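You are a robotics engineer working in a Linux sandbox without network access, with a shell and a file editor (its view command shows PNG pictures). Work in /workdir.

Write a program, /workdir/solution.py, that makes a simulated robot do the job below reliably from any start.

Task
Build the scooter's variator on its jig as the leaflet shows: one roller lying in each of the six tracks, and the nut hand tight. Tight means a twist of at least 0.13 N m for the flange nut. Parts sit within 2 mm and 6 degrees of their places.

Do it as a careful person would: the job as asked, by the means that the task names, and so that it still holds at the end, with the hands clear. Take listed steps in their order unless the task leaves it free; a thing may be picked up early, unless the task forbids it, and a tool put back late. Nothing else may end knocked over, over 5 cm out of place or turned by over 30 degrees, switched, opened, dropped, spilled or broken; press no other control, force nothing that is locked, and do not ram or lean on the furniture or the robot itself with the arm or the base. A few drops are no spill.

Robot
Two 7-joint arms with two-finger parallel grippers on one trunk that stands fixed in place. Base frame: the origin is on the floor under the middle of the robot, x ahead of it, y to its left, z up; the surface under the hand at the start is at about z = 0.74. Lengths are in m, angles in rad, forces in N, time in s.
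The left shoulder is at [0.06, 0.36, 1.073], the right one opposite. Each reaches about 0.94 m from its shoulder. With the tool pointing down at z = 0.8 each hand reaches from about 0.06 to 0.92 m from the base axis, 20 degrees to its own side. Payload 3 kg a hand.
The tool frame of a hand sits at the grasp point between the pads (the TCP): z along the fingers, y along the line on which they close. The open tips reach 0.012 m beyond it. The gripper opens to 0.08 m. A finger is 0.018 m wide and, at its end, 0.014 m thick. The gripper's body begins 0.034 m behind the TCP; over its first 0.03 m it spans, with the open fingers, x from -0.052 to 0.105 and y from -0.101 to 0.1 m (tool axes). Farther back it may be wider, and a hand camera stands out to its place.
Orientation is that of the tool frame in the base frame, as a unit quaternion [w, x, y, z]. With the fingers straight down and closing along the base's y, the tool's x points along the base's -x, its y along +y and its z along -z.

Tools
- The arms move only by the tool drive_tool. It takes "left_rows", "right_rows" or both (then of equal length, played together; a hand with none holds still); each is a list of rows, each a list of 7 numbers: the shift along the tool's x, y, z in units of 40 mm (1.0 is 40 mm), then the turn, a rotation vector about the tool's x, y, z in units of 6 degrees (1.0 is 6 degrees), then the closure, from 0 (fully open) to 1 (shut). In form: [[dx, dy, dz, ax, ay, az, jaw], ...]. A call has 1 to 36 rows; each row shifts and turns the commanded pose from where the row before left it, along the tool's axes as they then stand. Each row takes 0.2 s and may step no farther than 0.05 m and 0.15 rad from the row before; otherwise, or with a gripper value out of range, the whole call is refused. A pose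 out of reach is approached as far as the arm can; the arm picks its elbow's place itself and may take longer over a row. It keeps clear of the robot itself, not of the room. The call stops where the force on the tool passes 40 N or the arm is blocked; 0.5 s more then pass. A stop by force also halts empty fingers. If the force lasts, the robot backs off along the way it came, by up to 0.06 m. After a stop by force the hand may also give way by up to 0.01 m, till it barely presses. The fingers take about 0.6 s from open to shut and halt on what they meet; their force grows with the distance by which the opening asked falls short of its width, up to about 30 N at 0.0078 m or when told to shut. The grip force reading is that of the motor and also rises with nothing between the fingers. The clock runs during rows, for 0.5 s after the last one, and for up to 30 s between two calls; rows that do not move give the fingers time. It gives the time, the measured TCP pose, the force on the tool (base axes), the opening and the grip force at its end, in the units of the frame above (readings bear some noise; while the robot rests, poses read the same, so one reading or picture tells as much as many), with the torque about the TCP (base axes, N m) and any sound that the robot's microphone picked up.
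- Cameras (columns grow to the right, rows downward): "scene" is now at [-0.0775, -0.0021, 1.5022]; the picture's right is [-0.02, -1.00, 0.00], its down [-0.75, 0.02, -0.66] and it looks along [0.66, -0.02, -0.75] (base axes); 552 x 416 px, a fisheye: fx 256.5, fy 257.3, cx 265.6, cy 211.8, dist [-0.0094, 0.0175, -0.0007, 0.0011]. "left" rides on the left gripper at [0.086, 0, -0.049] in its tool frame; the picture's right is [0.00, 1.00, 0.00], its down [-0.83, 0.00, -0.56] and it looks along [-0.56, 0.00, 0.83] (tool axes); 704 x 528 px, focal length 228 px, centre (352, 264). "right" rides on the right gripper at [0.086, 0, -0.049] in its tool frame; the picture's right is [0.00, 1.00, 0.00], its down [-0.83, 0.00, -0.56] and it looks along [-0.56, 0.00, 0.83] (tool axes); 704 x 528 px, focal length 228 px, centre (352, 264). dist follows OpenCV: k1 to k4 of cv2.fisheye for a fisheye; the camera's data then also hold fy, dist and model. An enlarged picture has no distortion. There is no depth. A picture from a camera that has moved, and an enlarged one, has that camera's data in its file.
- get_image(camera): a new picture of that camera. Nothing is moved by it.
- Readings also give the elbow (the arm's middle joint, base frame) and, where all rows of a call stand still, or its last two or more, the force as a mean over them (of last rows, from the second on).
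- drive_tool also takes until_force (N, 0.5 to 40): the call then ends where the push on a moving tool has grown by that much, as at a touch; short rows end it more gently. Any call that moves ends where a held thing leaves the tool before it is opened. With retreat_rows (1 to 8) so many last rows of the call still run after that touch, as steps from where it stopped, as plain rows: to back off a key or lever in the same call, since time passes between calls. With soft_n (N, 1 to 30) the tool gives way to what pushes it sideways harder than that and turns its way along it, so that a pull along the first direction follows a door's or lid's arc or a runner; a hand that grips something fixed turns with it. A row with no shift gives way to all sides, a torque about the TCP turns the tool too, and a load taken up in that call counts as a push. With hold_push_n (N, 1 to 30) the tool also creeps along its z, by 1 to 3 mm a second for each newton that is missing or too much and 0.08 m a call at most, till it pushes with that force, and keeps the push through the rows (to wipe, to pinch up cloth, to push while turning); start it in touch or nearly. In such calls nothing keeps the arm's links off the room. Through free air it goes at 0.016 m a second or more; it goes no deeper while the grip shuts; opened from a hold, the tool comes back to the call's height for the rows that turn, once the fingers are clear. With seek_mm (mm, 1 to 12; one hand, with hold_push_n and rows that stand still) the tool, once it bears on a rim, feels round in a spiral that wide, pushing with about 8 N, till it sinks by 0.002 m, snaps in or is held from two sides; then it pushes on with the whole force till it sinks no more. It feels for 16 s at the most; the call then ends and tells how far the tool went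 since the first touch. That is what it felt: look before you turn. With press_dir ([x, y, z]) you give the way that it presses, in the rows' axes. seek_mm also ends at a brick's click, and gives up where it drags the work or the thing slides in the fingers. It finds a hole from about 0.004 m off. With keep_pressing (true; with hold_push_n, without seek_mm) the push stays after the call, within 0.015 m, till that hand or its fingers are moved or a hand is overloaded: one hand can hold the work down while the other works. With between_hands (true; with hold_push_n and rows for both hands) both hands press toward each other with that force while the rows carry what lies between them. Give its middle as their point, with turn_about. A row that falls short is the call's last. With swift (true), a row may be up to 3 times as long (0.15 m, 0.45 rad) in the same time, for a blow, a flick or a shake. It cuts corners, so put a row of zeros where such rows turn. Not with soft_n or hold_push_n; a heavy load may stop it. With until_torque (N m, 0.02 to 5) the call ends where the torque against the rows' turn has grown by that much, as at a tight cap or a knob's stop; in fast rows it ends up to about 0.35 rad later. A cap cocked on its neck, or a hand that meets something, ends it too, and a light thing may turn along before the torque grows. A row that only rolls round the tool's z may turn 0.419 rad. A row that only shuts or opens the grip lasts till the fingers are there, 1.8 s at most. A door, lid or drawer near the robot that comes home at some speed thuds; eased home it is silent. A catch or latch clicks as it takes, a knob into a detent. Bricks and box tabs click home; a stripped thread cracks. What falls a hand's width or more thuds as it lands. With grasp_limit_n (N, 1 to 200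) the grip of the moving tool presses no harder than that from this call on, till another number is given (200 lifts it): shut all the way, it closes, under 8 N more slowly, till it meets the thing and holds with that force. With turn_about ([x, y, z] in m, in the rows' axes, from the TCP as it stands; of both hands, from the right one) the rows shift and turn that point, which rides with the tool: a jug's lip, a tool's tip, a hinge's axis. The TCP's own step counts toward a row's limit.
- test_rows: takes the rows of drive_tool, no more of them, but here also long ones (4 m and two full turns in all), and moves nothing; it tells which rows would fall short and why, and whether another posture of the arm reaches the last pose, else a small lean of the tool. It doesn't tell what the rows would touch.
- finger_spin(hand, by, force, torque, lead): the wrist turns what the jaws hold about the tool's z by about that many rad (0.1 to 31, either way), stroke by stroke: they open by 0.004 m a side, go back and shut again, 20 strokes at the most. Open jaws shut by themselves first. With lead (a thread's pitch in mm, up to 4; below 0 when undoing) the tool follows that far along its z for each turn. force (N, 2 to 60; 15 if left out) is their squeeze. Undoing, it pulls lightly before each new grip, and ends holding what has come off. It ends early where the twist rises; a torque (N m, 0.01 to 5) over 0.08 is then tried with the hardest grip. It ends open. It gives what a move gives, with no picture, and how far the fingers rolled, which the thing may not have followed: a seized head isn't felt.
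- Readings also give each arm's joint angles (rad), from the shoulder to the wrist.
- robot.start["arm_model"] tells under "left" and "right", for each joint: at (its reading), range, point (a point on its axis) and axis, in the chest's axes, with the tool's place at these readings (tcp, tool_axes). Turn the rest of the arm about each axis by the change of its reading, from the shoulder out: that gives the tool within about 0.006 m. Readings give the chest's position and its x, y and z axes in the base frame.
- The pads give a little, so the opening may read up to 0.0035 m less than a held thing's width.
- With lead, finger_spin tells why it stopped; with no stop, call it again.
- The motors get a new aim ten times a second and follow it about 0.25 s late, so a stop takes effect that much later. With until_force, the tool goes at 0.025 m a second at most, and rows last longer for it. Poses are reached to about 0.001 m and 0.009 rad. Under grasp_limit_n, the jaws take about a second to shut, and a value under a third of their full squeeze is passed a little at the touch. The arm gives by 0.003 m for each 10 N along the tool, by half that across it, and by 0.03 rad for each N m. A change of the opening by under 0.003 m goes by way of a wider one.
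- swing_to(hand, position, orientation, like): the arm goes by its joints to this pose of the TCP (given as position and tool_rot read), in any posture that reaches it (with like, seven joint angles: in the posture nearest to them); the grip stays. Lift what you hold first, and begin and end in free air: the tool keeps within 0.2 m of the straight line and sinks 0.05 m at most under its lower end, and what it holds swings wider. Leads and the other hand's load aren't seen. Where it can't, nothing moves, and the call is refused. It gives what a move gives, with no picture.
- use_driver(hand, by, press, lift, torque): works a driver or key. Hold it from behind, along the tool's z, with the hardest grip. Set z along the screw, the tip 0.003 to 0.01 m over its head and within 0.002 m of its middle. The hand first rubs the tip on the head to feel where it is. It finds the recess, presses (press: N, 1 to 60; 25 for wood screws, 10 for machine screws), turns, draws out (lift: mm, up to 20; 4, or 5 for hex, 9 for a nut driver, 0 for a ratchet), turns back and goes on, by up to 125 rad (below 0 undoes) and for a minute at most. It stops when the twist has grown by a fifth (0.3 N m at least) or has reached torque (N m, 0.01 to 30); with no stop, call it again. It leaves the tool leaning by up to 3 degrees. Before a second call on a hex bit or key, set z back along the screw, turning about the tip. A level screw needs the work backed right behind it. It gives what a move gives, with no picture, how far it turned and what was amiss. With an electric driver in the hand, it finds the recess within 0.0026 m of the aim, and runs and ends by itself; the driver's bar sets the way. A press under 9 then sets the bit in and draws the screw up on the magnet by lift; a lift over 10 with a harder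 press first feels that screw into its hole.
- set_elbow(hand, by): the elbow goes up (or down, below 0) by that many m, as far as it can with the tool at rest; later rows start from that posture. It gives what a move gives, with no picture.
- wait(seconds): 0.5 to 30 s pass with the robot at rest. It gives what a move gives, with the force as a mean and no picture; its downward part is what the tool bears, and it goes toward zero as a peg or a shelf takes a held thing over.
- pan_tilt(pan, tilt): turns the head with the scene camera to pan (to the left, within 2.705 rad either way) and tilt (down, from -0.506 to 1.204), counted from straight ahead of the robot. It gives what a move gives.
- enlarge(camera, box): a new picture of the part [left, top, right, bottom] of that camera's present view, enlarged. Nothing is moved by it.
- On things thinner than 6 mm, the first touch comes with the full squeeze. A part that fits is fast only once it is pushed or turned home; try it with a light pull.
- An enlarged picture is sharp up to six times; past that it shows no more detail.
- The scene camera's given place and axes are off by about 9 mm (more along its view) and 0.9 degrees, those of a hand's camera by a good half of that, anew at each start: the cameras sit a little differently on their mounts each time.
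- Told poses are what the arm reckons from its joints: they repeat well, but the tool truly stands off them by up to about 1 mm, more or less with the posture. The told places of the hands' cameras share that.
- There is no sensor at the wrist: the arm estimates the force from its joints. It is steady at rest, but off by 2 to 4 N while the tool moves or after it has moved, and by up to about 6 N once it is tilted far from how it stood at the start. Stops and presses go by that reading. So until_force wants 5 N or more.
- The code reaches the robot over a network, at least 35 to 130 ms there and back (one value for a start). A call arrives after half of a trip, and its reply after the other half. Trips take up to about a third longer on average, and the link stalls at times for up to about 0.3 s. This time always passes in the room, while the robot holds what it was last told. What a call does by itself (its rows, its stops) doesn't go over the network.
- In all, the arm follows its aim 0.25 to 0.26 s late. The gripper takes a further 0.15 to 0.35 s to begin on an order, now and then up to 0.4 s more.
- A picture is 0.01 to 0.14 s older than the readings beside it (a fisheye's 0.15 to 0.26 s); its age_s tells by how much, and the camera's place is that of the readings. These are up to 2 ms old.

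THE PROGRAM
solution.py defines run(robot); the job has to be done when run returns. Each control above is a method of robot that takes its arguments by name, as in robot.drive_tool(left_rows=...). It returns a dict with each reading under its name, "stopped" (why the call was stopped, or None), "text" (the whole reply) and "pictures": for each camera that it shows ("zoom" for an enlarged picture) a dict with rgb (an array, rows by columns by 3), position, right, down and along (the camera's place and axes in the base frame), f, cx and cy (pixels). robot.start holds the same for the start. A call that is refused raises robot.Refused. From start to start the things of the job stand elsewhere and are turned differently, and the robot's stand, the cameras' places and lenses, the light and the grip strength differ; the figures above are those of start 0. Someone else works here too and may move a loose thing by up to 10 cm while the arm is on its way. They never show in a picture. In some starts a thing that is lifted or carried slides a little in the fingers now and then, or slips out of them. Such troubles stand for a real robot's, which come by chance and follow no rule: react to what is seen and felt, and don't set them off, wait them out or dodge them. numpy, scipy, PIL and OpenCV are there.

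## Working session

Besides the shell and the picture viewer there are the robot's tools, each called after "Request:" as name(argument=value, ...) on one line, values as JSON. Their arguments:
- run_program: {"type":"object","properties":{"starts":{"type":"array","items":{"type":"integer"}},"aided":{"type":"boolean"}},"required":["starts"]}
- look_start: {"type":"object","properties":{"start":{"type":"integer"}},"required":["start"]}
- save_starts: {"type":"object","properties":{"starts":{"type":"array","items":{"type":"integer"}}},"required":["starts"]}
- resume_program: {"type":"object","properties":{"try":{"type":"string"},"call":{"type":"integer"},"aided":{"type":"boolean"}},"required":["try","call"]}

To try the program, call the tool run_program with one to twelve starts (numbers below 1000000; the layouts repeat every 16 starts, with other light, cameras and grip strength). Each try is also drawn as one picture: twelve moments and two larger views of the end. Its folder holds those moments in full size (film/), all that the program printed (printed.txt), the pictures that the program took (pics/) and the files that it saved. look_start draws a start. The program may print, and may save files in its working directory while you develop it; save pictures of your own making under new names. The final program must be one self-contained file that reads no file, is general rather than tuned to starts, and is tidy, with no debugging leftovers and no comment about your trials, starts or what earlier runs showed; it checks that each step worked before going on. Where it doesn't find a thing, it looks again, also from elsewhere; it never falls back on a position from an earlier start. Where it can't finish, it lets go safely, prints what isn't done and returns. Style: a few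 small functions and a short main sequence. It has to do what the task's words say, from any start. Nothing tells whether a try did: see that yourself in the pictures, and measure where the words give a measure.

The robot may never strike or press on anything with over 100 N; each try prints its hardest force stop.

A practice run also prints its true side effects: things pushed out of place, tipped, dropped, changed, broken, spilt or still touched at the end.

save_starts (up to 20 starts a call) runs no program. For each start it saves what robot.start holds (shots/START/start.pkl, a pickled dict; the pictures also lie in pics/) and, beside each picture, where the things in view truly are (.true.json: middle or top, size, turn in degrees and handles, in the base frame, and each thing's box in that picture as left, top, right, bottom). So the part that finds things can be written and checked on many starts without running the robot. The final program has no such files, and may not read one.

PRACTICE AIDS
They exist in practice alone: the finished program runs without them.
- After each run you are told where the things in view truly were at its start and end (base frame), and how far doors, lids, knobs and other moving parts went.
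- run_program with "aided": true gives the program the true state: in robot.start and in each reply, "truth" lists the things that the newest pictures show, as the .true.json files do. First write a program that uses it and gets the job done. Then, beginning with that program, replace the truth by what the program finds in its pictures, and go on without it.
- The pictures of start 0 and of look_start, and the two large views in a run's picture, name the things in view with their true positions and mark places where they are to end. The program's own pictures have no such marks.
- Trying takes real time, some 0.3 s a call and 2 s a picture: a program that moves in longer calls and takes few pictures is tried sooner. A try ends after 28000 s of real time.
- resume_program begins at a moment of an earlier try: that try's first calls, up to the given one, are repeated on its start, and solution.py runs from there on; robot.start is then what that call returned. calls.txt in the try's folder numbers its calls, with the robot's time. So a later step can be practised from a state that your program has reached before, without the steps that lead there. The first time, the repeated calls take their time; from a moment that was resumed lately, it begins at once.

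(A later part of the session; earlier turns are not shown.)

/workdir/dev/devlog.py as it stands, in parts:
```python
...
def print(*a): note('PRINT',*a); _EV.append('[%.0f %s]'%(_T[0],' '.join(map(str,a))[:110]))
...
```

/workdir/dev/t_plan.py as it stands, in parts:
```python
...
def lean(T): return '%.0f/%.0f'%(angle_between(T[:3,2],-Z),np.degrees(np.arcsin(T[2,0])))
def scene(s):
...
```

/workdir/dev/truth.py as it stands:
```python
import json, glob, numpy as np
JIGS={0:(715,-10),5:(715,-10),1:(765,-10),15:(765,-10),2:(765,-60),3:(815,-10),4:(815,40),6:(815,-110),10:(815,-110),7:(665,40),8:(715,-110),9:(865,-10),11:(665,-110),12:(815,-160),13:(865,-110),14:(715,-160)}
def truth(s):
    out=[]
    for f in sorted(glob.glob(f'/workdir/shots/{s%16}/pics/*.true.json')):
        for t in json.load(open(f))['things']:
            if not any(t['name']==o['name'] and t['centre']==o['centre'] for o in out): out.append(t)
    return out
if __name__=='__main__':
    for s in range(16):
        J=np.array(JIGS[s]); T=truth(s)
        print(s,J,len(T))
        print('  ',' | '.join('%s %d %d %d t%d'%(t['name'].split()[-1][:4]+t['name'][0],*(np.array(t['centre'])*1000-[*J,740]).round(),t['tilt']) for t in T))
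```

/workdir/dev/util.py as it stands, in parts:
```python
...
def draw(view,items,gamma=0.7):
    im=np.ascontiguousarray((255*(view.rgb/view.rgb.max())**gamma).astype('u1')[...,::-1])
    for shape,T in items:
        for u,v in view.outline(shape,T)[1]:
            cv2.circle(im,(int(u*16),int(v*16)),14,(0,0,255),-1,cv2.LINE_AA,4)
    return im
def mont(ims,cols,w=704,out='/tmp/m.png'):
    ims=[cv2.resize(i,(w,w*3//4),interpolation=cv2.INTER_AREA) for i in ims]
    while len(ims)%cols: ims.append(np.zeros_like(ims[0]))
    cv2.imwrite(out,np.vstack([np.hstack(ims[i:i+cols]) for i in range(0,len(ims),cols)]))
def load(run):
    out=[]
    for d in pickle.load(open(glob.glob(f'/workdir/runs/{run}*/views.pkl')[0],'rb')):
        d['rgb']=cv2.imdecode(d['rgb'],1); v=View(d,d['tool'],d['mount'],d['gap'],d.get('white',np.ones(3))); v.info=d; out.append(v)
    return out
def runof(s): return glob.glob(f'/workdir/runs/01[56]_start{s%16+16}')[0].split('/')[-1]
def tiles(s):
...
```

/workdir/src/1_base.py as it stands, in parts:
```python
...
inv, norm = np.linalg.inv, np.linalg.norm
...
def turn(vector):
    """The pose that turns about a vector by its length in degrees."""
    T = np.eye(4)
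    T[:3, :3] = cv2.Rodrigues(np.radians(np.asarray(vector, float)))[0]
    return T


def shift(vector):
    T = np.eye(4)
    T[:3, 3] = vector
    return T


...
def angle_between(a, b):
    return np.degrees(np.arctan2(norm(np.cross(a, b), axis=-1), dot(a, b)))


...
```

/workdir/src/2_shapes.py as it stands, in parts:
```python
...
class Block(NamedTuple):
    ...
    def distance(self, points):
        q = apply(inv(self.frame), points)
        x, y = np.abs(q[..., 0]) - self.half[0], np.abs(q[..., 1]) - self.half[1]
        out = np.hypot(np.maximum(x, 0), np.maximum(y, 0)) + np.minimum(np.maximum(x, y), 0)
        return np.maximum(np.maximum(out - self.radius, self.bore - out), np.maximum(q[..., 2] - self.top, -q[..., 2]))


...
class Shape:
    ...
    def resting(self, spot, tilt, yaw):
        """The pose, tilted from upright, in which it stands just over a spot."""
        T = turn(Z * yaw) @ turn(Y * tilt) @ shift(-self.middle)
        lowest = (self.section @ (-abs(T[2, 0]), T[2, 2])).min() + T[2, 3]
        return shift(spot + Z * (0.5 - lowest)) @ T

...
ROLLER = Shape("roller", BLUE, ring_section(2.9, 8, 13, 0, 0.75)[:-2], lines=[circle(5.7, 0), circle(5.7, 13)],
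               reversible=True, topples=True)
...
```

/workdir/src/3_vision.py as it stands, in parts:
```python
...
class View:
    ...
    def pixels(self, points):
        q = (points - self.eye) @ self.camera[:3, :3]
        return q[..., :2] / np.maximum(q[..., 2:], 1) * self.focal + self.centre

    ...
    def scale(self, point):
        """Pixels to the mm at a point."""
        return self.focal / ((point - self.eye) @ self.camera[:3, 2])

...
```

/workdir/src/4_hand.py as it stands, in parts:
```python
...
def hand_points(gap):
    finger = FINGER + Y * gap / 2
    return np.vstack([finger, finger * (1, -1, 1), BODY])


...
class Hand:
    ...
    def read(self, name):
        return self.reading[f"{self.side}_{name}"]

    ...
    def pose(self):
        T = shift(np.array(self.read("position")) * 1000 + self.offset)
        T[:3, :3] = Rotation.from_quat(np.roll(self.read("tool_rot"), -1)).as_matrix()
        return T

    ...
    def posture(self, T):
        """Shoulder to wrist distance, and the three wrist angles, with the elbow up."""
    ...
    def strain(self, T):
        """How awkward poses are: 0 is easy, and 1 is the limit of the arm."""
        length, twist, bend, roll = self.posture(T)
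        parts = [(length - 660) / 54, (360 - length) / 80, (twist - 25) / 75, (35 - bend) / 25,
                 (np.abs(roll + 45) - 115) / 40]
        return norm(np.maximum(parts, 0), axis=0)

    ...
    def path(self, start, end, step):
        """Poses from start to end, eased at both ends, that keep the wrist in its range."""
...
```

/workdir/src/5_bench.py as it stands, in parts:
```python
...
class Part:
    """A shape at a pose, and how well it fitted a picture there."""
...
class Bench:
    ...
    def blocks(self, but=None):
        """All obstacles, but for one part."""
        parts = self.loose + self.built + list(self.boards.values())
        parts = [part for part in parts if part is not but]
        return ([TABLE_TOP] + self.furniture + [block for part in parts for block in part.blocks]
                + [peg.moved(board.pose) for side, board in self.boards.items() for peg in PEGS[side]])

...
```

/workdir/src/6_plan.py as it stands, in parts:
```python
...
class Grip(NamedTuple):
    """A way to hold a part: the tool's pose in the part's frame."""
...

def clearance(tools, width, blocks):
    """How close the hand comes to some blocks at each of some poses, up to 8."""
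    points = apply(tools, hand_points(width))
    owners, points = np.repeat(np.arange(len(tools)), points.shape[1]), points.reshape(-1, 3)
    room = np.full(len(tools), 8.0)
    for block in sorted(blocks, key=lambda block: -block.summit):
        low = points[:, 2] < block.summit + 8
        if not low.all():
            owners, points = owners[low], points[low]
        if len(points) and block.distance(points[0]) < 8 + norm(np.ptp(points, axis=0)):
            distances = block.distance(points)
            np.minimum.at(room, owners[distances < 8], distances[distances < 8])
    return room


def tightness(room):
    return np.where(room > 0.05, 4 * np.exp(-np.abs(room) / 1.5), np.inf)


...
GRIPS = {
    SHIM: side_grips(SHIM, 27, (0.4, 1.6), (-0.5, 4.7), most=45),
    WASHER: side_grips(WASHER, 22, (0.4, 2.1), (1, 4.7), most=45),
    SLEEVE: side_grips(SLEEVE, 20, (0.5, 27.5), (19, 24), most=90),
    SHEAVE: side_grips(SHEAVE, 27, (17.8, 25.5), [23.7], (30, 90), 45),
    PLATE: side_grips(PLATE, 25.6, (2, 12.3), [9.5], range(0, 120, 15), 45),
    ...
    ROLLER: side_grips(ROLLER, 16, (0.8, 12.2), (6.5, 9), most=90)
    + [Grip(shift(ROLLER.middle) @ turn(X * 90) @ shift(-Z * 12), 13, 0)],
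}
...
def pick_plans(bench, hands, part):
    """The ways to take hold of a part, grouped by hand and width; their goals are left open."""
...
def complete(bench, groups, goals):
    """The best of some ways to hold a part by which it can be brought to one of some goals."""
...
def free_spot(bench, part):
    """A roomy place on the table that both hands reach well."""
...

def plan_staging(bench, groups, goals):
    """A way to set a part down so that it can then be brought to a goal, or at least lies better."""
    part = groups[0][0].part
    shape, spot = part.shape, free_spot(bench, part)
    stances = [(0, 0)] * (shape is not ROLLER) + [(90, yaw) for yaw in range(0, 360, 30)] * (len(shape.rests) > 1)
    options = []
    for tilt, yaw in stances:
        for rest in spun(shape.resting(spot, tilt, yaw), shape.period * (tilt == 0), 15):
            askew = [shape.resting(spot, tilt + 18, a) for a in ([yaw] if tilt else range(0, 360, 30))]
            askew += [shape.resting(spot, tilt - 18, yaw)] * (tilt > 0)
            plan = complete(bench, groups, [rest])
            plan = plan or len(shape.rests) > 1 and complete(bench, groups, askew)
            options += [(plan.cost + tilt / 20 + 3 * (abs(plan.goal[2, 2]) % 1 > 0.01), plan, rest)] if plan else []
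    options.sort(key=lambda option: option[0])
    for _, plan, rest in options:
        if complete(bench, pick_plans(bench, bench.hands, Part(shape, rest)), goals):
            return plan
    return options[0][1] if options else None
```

```bash
cd /workdir; python3 - <<'E'
p='src/6_plan.py'; s=open(p).read()
a=s.index('def clearance('); b=s.index('def tightness(')
s=s[:a]+'''def clearance(tools, width, blocks):
    """How close the hand comes to some blocks at each of some poses, up to 8."""
    body = hand_points(width)
    x, y, z = np.moveaxis(tools[:, :3, :3] @ body.T + tools[:, :3, 3:], 1, 0).reshape(3, -1).astype(np.float32)
    owners, room = np.repeat(np.arange(len(tools)), len(body)), np.full(len(tools), 8.0)
    for block in sorted(blocks, key=lambda block: -block.summit):
        low = z < block.summit + 8
        if low.mean() < 0.7 if len(z) else False:
            x, y, z, owners, low = x[low], y[low], z[low], owners[low], low[low]
        reach = np.abs(block.frame[:2, :3]) @ (*np.add(block.half, block.radius), block.top) + 8
        near = low & (np.abs(x - float(block.frame[0, 3])) < reach[0]) & (np.abs(y - float(block.frame[1, 3])) < reach[1])
        np.minimum.at(room, owners[near], block.distance(np.stack([x[near], y[near], z[near]], axis=1)))
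    return room


'''+s[b:]
s=s.replace("[23.7], (30, 90), 45)","[23.7], (0, 60), 45)")
a=s.index('def plan_staging(')
s=s[:a]+'''def plan_staging(bench, groups, goals):
    """A way to set a part down so that it can then be brought to a goal, or at least lies better."""
    part = groups[0][0].part
    shape, spot = part.shape, free_spot(bench, part)
    fallback = None
    for tilt in [0] * (shape is not ROLLER) + [90] * (len(shape.rests) > 1):
        options = []
        for yaw in range(0, 360, 30) if tilt else range(0, max(shape.period, 1), 15):
            rest = shape.resting(spot, tilt, yaw)
            askew = ([shape.resting(spot, tilt + more, yaw) for more in (-18, 18)] if tilt else
                     [shape.resting(spot, 15, a) for a in range(0, 360, 45)])
            plan = complete(bench, groups, [rest])
            if not plan and len(shape.rests) > 1:
                plan = complete(bench, groups, askew)
            options += [(plan, rest)] if plan else []
        for plan, rest in sorted(options, key=lambda option: option[0].cost):
            if complete(bench, pick_plans(bench, bench.hands, Part(shape, rest)), goals):
                return plan
            fallback = fallback or plan
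    return fallback


'''
open(p,'w').write(s)
p='src/4_hand.py'; s=open(p).read()
s=s.replace("return norm(np.maximum(parts, 0), axis=0)","return norm(np.maximum(parts, 0), 4, axis=0)")
open(p,'w').write(s)
E
cat > /tmp/a.py <<'E'
import sys; sys.path.insert(0,'/workdir/dev')
from t_plan import *
for s in (0,9,13):
    B=scene(s)
    for p in B.loose:
        if p.shape is ROLLER and not pick_plans(B,B.hands,p):
            print(s,p.middle,p.pose[:3,2],p.score)
            g=GRIPS[ROLLER][-1]; tools=p.pose@ROLLER.likenesses@g.tool; tools=tools[angle_between(tools[:,:3,2],-Z)<20]
            print(B.hands[0].strain(tools),clearance(tools,13,B.blocks(p)))
            for b in B.blocks(p):
                c=clearance(tools,13,[b])
                if c.min()<1: print(b.top,b.radius,b.half,b.frame[:3,3],c)
E
export OMP_NUM_THREADS=1; time python3 /tmp/a.py
```

```text
import 0.4576418399810791 {'dark shim': 110, 'bright washer': 110, 'steel sleeve': 170, 'sliding sheave': 52, 'ramp plate': 328, 'guide bush': 661, 'flange nut': 478, 'pin': 55, 'roller': 171}
0 [ 524.69 -194.77  748.06] [0.5  0.87 0.01] 0.5968124015014351
[1.49 0.78 0.06 0.06 0.78 0.99] [-0.17 -2.11 -2.9  -2.9  -2.11 -0.17]
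12 0.0 (100.0, 140.0) [ 640.34 -285.12  739.61] [-0.17 -2.11 -2.9  -2.9  -2.11 -0.17]
0 [ 738.8  -195.73  759.96] [0.44 0.89 0.09] 0.5191603564050286
[0.66 0.   0.   0.   0.   0.66] [ -6.05 -18.13 -23.01 -43.19 -19.58  -3.33]
90 0.0 (207.0, 185.5) [ 958.01 -409.47  740.  ] [ -6.05 -18.13 -23.01 -43.19 -19.58  -3.33]
13 [ 680.32 -371.17  748.04] [-0.92  0.4  -0.06] 0.5736563920100399
[0.51 0.38 0.   1.62 1.13 0.52] [-3.77 -2.86 -4.02 -4.02 -2.86 -3.77]
12 0.0 (100.0, 140.0) [ 789.92 -384.4   739.7 ] [-3.77 -2.86 -4.02 -4.02 -2.86 -3.77]
real	0m1.101s
user	0m1.014s
sys	0m0.052s
```

```bash
cd /workdir; python3 - <<'E'
p='src/6_plan.py'; s=open(p).read()
s=s.replace("    + [Grip(shift(ROLLER.middle) @ turn(X * 90) @ shift(-Z * 12), 13, 0)],",
"    + [Grip(shift(ROLLER.middle) @ turn(X * 90) @ shift((-x, 0, -z)), 13, abs(x) / 3 + (z - 12))\n       for z in (16.5, 14, 12) for x in (-4.5, 4.5, 0)],")
open(p,'w').write(s)
E
cat > /tmp/a.py <<'E'
import sys; sys.path.insert(0,'/workdir/dev')
from t_plan import *
B=scene(0)
for p in B.loose:
    if p.shape is ROLLER and norm(p.middle[:2]-(739,-196))<5:
        g=GRIPS[ROLLER][-1]; tools=p.pose@ROLLER.likenesses@g.tool; tools=tools[angle_between(tools[:,:3,2],-Z)<50]
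        print([lean(T) for T in tools]); print(B.hands[0].strain(tools)); print(np.array(B.hands[0].posture(tools)))
        for b in B.blocks(p):
            c=clearance(tools,13,[b])
            if c.min()<1: print(b.top,b.radius,b.half,b.frame[:3,3],c)
E
export OMP_NUM_THREADS=1; time python3 /tmp/a.py
```

```text
import 0.4328794479370117 {'dark shim': 110, 'bright washer': 110, 'steel sleeve': 170, 'sliding sheave': 52, 'ramp plate': 328, 'guide bush': 661, 'flange nut': 478, 'pin': 55, 'roller': 179}
['45/-45', '30/-30', '16/-15', '5/-0', '16/15', '30/30', '45/45', '45/-45', '30/-30', '16/-15', '5/-0', '16/15', '30/30', '45/45']
[1.52 1.32 0.66 0.   0.   0.77 1.71 1.71 0.77 0.   0.   0.66 0.91 1.11]
[[ 585.04  592.71  573.8   606.65  651.59  701.38  752.53  752.53  701.38  651.59  606.65  573.8   592.71  585.04]
 [ 108.02   84.26   18.4     6.74   15.38   20.28   26.16   26.16   20.28   15.38    6.74   18.4    84.26  108.02]
 [  25.09   16.54   18.51   36.19   57.82   82.81  106.94  106.94   82.81   57.82   36.19   18.51   16.54   25.09]
 [-215.64  119.31   56.97   33.98   26.8    25.78   28.39 -151.61 -154.22 -153.2  -146.02 -123.03  -60.69  -35.64]]
740.0 0.0 (1000.0, 2000.0) [1000.    0.    0.] [-16.17   8.     8.     8.     8.     8.     8.   -16.17   8.     8.     8.     8.     8.     8.  ]
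90 0.0 (207.0, 185.5) [ 958.01 -409.47  740.  ] [  8.     6.82  -6.05 -18.13 -23.01 -30.24 -39.2  -39.2  -36.63 -43.19 -19.58  -3.33   8.     8.  ]
260 0.0 (137.5, 230.0) [1027.86   -0.03  740.  ] [ 8.    8.    8.    8.    8.    8.   -1.03 -1.03  8.    8.    8.    8.    8.    8.  ]
15.0 7.75 (0.0, 0.0) [ 671.09 -122.01  740.18] [0.91 8.   8.   8.   8.   8.   8.   8.   8.   8.   8.   8.   8.   8.  ]
12 0.0 (100.0, 140.0) [ 640.34 -285.12  739.61] [-5.94  3.53  5.09  6.24  5.09  3.54  1.74  1.74  3.54  5.09  6.24  5.09  3.53  1.74]
real	0m0.491s
user	0m0.445s
sys	0m0.027s
```

```bash
cd /workdir; sed -i 's|(twist - 25) / 75, (35 - bend) / 25|(twist - 25) / 95, (30 - bend) / 25|' src/4_hand.py; export OMP_NUM_THREADS=1; time timeout 550 python3 dev/t_plan.py
```

```text
import 0.4082756042480469 {'dark shim': 110, 'bright washer': 110, 'steel sleeve': 170, 'sliding sheave': 52, 'ramp plate': 328, 'guide bush': 661, 'flange nut': 478, 'pin': 55, 'roller': 179}
== 0 | shim l0.8 10/10>10/10 | slee l0.5 0/-0>0/-0 | shea l2.9 0/0>0/-0 | roll r0.8 15/15>0/0 | roll r1.3 18/15>0/0 | roll l3.8 0/-0>0/0 | roll r5.0 15/-15>0/0 | roll r0.7 15/15>0/0 | roll r4.2 30/30>0/0 | plat l1.8 1/0>0/-0 | bush r1.9 10/10>10/10 | bush l1.3 0/0>0/-0 | bush r1.3 0/0>0/-0 | wash l1.9 0/-0>0/-0 | nut r1.1 0/-0>0/-0
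== 1 | shim l1.5 10/10>10/10 | slee l1.7 10/10>10/10 | shea l4.7 10/10>10/10 | roll NO PLAN(1) | roll l11.2 30/-30>42/42 STAGE(t72) r0.8 0/-0>0/0 | roll r10.4 30/-30>42/42 STAGE(t72) r0.6 0/-0>0/0 | roll r1.2 15/15>0/0 | roll r3.6 30/30>0/0 | roll r8.4 1/-0>0/0 | plat l3.5 10/10>10/10 | bush r1.3 0/-0>0/-0 | bush r2.7 10/10>10/10 | bush l3.1 10/10>10/10 | wash l2.8 10/10>10/10 | nut r2.4 10/10>10/10
== 2 | shim l2.5 20/20>20/20 | slee l2.4 20/20>20/20 | shea l4.9 13/11>20/20 | roll r0.7 1/-0>0/0 | roll r3.7 30/30>0/0 | roll r1.2 15/15>0/0 | roll r0.6 2/-0>0/0 | roll r0.8 1/-0>0/0 | roll r7.9 1/-0>0/0 | plat l5.6 19/19>20/20 | bush r1.3 0/-0>0/-0 | bush r2.2 10/10>10/10 | bush r4.1 20/20>20/20 | wash r2.6 10/10>10/10 | nut l11.7 10/-10>10/-10
== 3 | shim l3.7 20/20>20/20 | slee l3.5 20/20>20/20 | shea l6.9 20/20>20/20 | roll r3.4 9/-0>15/15 | roll r2.0 15/15>15/15 | roll r1.5 0/-0>15/15 | roll r1.7 1/-0>15/15 | roll r1.6 1/-0>15/15 | roll r2.7 15/15>15/15 | plat l6.9 19/19>20/20 | bush r3.1 10/10>10/10 | bush r5.6 20/20>20/20 | bush r6.8 30/30>30/30 | wash l4.8 20/20>20/20 | nut r3.8 20/20>20/20
== 4 | shim l2.6 20/20>20/20 | slee l2.4 20/20>20/20 | shea l5.3 12/11>20/20 | roll l1.4 4/-0>15/15 | roll r5.6 30/30>30/30 | roll r2.4 0/-0>30/30 | roll r1.5 2/-2>0/0 STAGE(t90) l1.4 0/-0>15/15 | roll l1.5 5/-0>15/15 | roll r2.2 0/-0>30/30 | plat l4.9 19/19>20/20 | bush r3.9 20/20>20/20 | bush r6.1 11/-11>3/3 STAGE(t108) l17.6 30/-30>60/60 | bush r11.1 45/45>27/-27 STAGE(t108) l2.7 15/15>15/15 STAGE(t90) r18.8 30/-30>60/60 3s | wash l3.6 20/20>20/20 | nut l3.2 20/20>20/20
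== 5 | shim l0.8 10/10>10/10 | slee l0.6 0/-0>0/-0 | shea l3.6 0/-0>0/-0 | roll r1.7 15/15>0/0 | roll r0.8 1/-0>0/0 | roll r1.0 15/15>0/0 | roll l0.4 0/-0>0/0 | roll r5.5 15/-15>0/0 | roll NO PLAN(0) | plat l1.8 1/0>0/-0 | bush r2.0 10/10>10/10 | bush l1.5 0/-0>0/-0 | bush r2.1 10/10>10/10 | wash l1.9 0/0>0/-0 | nut l1.7 2/2>0/-0 STAGE(t90) r15.2 30/30>60/-60
== 6 | shim l8.6 38/38>38/38 | slee l8.3 38/38>38/38 | shea l10.8 28/27>38/38 | roll r1.2 0/-0>0/0 | roll r1.2 1/-0>0/0 | roll r1.2 0/-0>0/0 | roll r1.0 1/-0>0/0 | roll r1.2 6/-0>0/0 | roll r1.1 0/-0>0/0 | plat r10.0 30/30>30/30 | bush r1.5 0/-0>0/-0 | bush r3.3 20/20>20/20 | bush r4.4 20/20>20/20 | wash r3.5 20/20>20/20 | nut r2.3 10/10>10/10
== 7 | shim l0.7 10/10>10/10 | slee r0.5 0/0>0/-0 | shea l3.0 0/-0>0/-0 | roll r1.2 0/-0>0/0 | roll l5.9 3/-0>0/0 | roll l7.0 45/45>0/0 | roll r3.3 15/15>0/-0 | roll r2.1 15/15>0/0 | roll r0.6 1/-0>0/0 | plat l1.6 1/0>0/-0 | bush r1.9 10/10>10/10 | bush l1.2 0/-0>0/-0 | bush l1.2 0/-0>0/-0 | wash l1.9 10/10>10/10 | nut l1.9 10/10>10/10
== 8 | shim l2.2 20/20>20/20 | slee r0.8 10/10>10/10 | shea l4.9 20/20>20/20 | roll r5.5 30/30>30/30 STAGE(t90) r0.4 0/-0>0/-0 | roll r1.4 15/15>0/-0 | roll r0.7 15/15>0/-0 | roll r1.1 17/15>0/-0 | roll r0.8 2/-0>0/-0 | roll r0.6 2/-0>0/-0 | plat r3.2 11/11>10/10 | bush r1.7 0/0>0/-0 | bush r1.9 10/10>10/10 | bush r1.6 0/-0>0/-0 | wash r1.2 0/-0>0/-0 | nut r1.5 10/10>10/10
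== 9 | shim l8.3 38/38>38/38 | slee l8.4 38/38>38/38 | shea l13.2 38/38>38/38 | roll r4.9 30/30>30/30 | roll NO PLAN(0) | roll r3.0 1/-0>30/30 | roll r3.1 0/-0>30/30 | roll r4.4 0/-0>30/30 | roll r3.2 1/-0>30/30 | plat l20.0 37/-37>38/-38 | bush r5.6 20/20>20/20 | bush r0.6 0/-0>0/-0 STAGE(t0) l0.3 0/-0>0/-0 STAGE(t0) l0.3 0/-0>0/-0 STAGE(t0) l0.3 0/-0>0/-0 STAGE(t0) 8s | bush r2.2 20/20>20/20 STAGE(t0) l0.3 0/-0>0/-0 STAGE(t0) l0.3 0/-0>0/-0 STAGE(t0) l0.3 0/-0>0/-0 STAGE(t0) 6s | wash l8.8 38/38>38/38 | nut r7.3 30/30>30/30
== 10 | shim r6.2 30/30>30/30 | slee r1.6 10/10>10/10 | shea l12.7 38/38>38/38 | roll r16.4 20/-20>52/52 STAGE(t72) r1.2 0/-0>0/0 | roll r1.8 15/15>0/0 | roll NO PLAN(0) | roll r5.6 0/-0>0/0 | roll r1.3 2/-0>0/0 | roll r1.0 1/-0>0/0 | plat r6.3 20/20>20/20 | bush r1.5 0/-0>0/-0 | bush r3.3 20/20>20/20 | bush r10.7 38/38>38/38 | wash r3.2 10/10>10/10 | nut r2.3 10/10>10/10
== 11 | shim r0.5 0/-0>0/-0 | slee l1.1 10/10>10/10 | shea l3.6 0/0>0/-0 | roll r0.8 15/15>0/0 | roll r11.1 30/-30>42/42 STAGE(t72) l0.6 0/-0>0/0 | roll l0.5 6/-0>0/0 | roll r8.4 15/15>0/0 | roll r0.7 15/15>0/0 | roll l1.8 9/-0>0/0 | plat r1.8 1/0>0/-0 | bush r1.5 0/-0>0/-0 | bush r1.2 0/-0>0/-0 | bush r1.5 0/-0>0/-0 | wash r1.2 0/0>0/-0 | nut r1.3 0/-0>0/-0
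== 12 | shim r5.4 30/30>30/30 | slee l0.2 0/-0>0/-0 STAGE(t0) r1.3 10/10>10/10 | shea l2.5 0/-0>0/-0 STAGE(t0) r4.2 10/10>10/10 | roll r0.5 0/-0>0/0 | roll r0.4 1/-0>0/0 | roll r0.5 1/-0>0/0 | roll r0.9 15/15>0/0 | roll r0.4 1/-0>0/0 | roll r0.5 3/-0>0/0 | plat r6.4 20/20>20/20 | bush r1.2 0/-0>0/-0 | bush r2.8 10/10>10/10 | bush r4.9 10/-10>10/-10 | wash r2.8 10/10>10/10 | nut r2.5 10/10>10/10
== 13 | shim l5.8 0/0>0/-0 STAGE(t0) r10.6 20/20>20/20 | slee r14.1 31/-31>60/60 | shea l3.4 0/0>0/-0 STAGE(t0) r7.1 20/20>20/20 | roll r3.8 30/30>15/15 | roll r2.0 4/-0>15/15 | roll r1.9 1/-0>15/15 | roll r1.9 0/-0>15/15 | roll r7.8 3/-0>15/15 | roll r2.1 0/-0>15/15 | plat l4.1 20/20>20/20 STAGE(t0) r5.7 20/20>20/20 | bush r3.5 20/20>20/20 | bush r6.9 30/30>30/30 | bush r7.6 30/30>30/30 | wash r6.4 30/30>30/30 | nut l0.9 0/-0>0/-0 STAGE(t0) r4.4 20/20>20/20
== 14 | shim r1.1 10/10>10/10 | slee r0.6 0/-0>0/-0 | shea l6.3 20/20>20/20 | roll r19.0 20/-20>52/52 STAGE(t72) r0.4 0/-0>0/-0 | roll r1.4 15/15>0/-0 | roll NO PLAN(0) | roll r0.7 15/15>0/-0 | roll r0.7 15/15>0/-0 | roll r1.0 16/15>0/-0 | plat r1.7 1/-1>0/-0 | bush r7.3 30/30>30/30 | bush r1.9 10/10>10/10 | bush r1.2 0/-0>0/-0 | wash r1.2 0/-0>0/-0 | nut r2.8 10/10>10/10
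== 15 | shim l1.6 10/10>10/10 | slee l1.7 10/10>10/10 | shea l4.8 10/10>10/10 | roll r0.6 1/-0>0/0 | roll r0.7 2/-0>0/0 | roll r1.2 15/15>0/0 | roll r3.3 30/30>0/0 | roll r0.6 1/-0>0/0 | roll none | plat l3.5 10/10>10/10 | bush r1.4 0/-0>0/-0 | bush r2.7 10/10>10/10 | bush r3.6 20/20>20/20 | wash l2.9 10/10>10/10 | nut l2.5 10/10>10/10
real	0m43.860s
user	1m25.240s
sys	0m0.935s
```

```bash
cd /workdir; cat > /tmp/a.py <<'E'
import sys; sys.path.insert(0,'/workdir/dev')
from t_plan import *
ims=[]
for s in (5,9,10,14):
    B=scene(s); V,J=tiles(s)
    for p in B.loose:
        if p.shape is ROLLER and not pick_plans(B,B.hands,p):
            print(s,p.middle-B.jig[:3,3],p.pose[:3,2],p.score)
            v=min([v for v in V if 1/v.scale(v.info['point'])<0.7],key=lambda v:norm(v.pixels(p.middle)-(352,264)))
            ims.append(draw(v,[(ROLLER,p.pose)]))
V=load(runof(5)); ims.append(draw(V[0],[])); ims.append(draw([v for v in V if v.info['side']=='right' and 1/v.scale(v.info['point'])>0.7][-1],[]))
mont(ims,3,600)
E
export OMP_NUM_THREADS=1; python3 /tmp/a.py
```

```text
import 0.4367225170135498 {'dark shim': 110, 'bright washer': 110, 'steel sleeve': 170, 'sliding sheave': 52, 'ramp plate': 328, 'guide bush': 661, 'flange nut': 478, 'pin': 55, 'roller': 179}
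5 [  42.9  -207.27    7.91] [-0.27  0.96  0.  ] 0.40414182616614824
10 [  44.73 -200.88    7.89] [0.34 0.94 0.01] 0.7717662766797433
14 [  12.74 -330.94   19.96] [-0.6   0.8  -0.01] 0.7132950054975034
```

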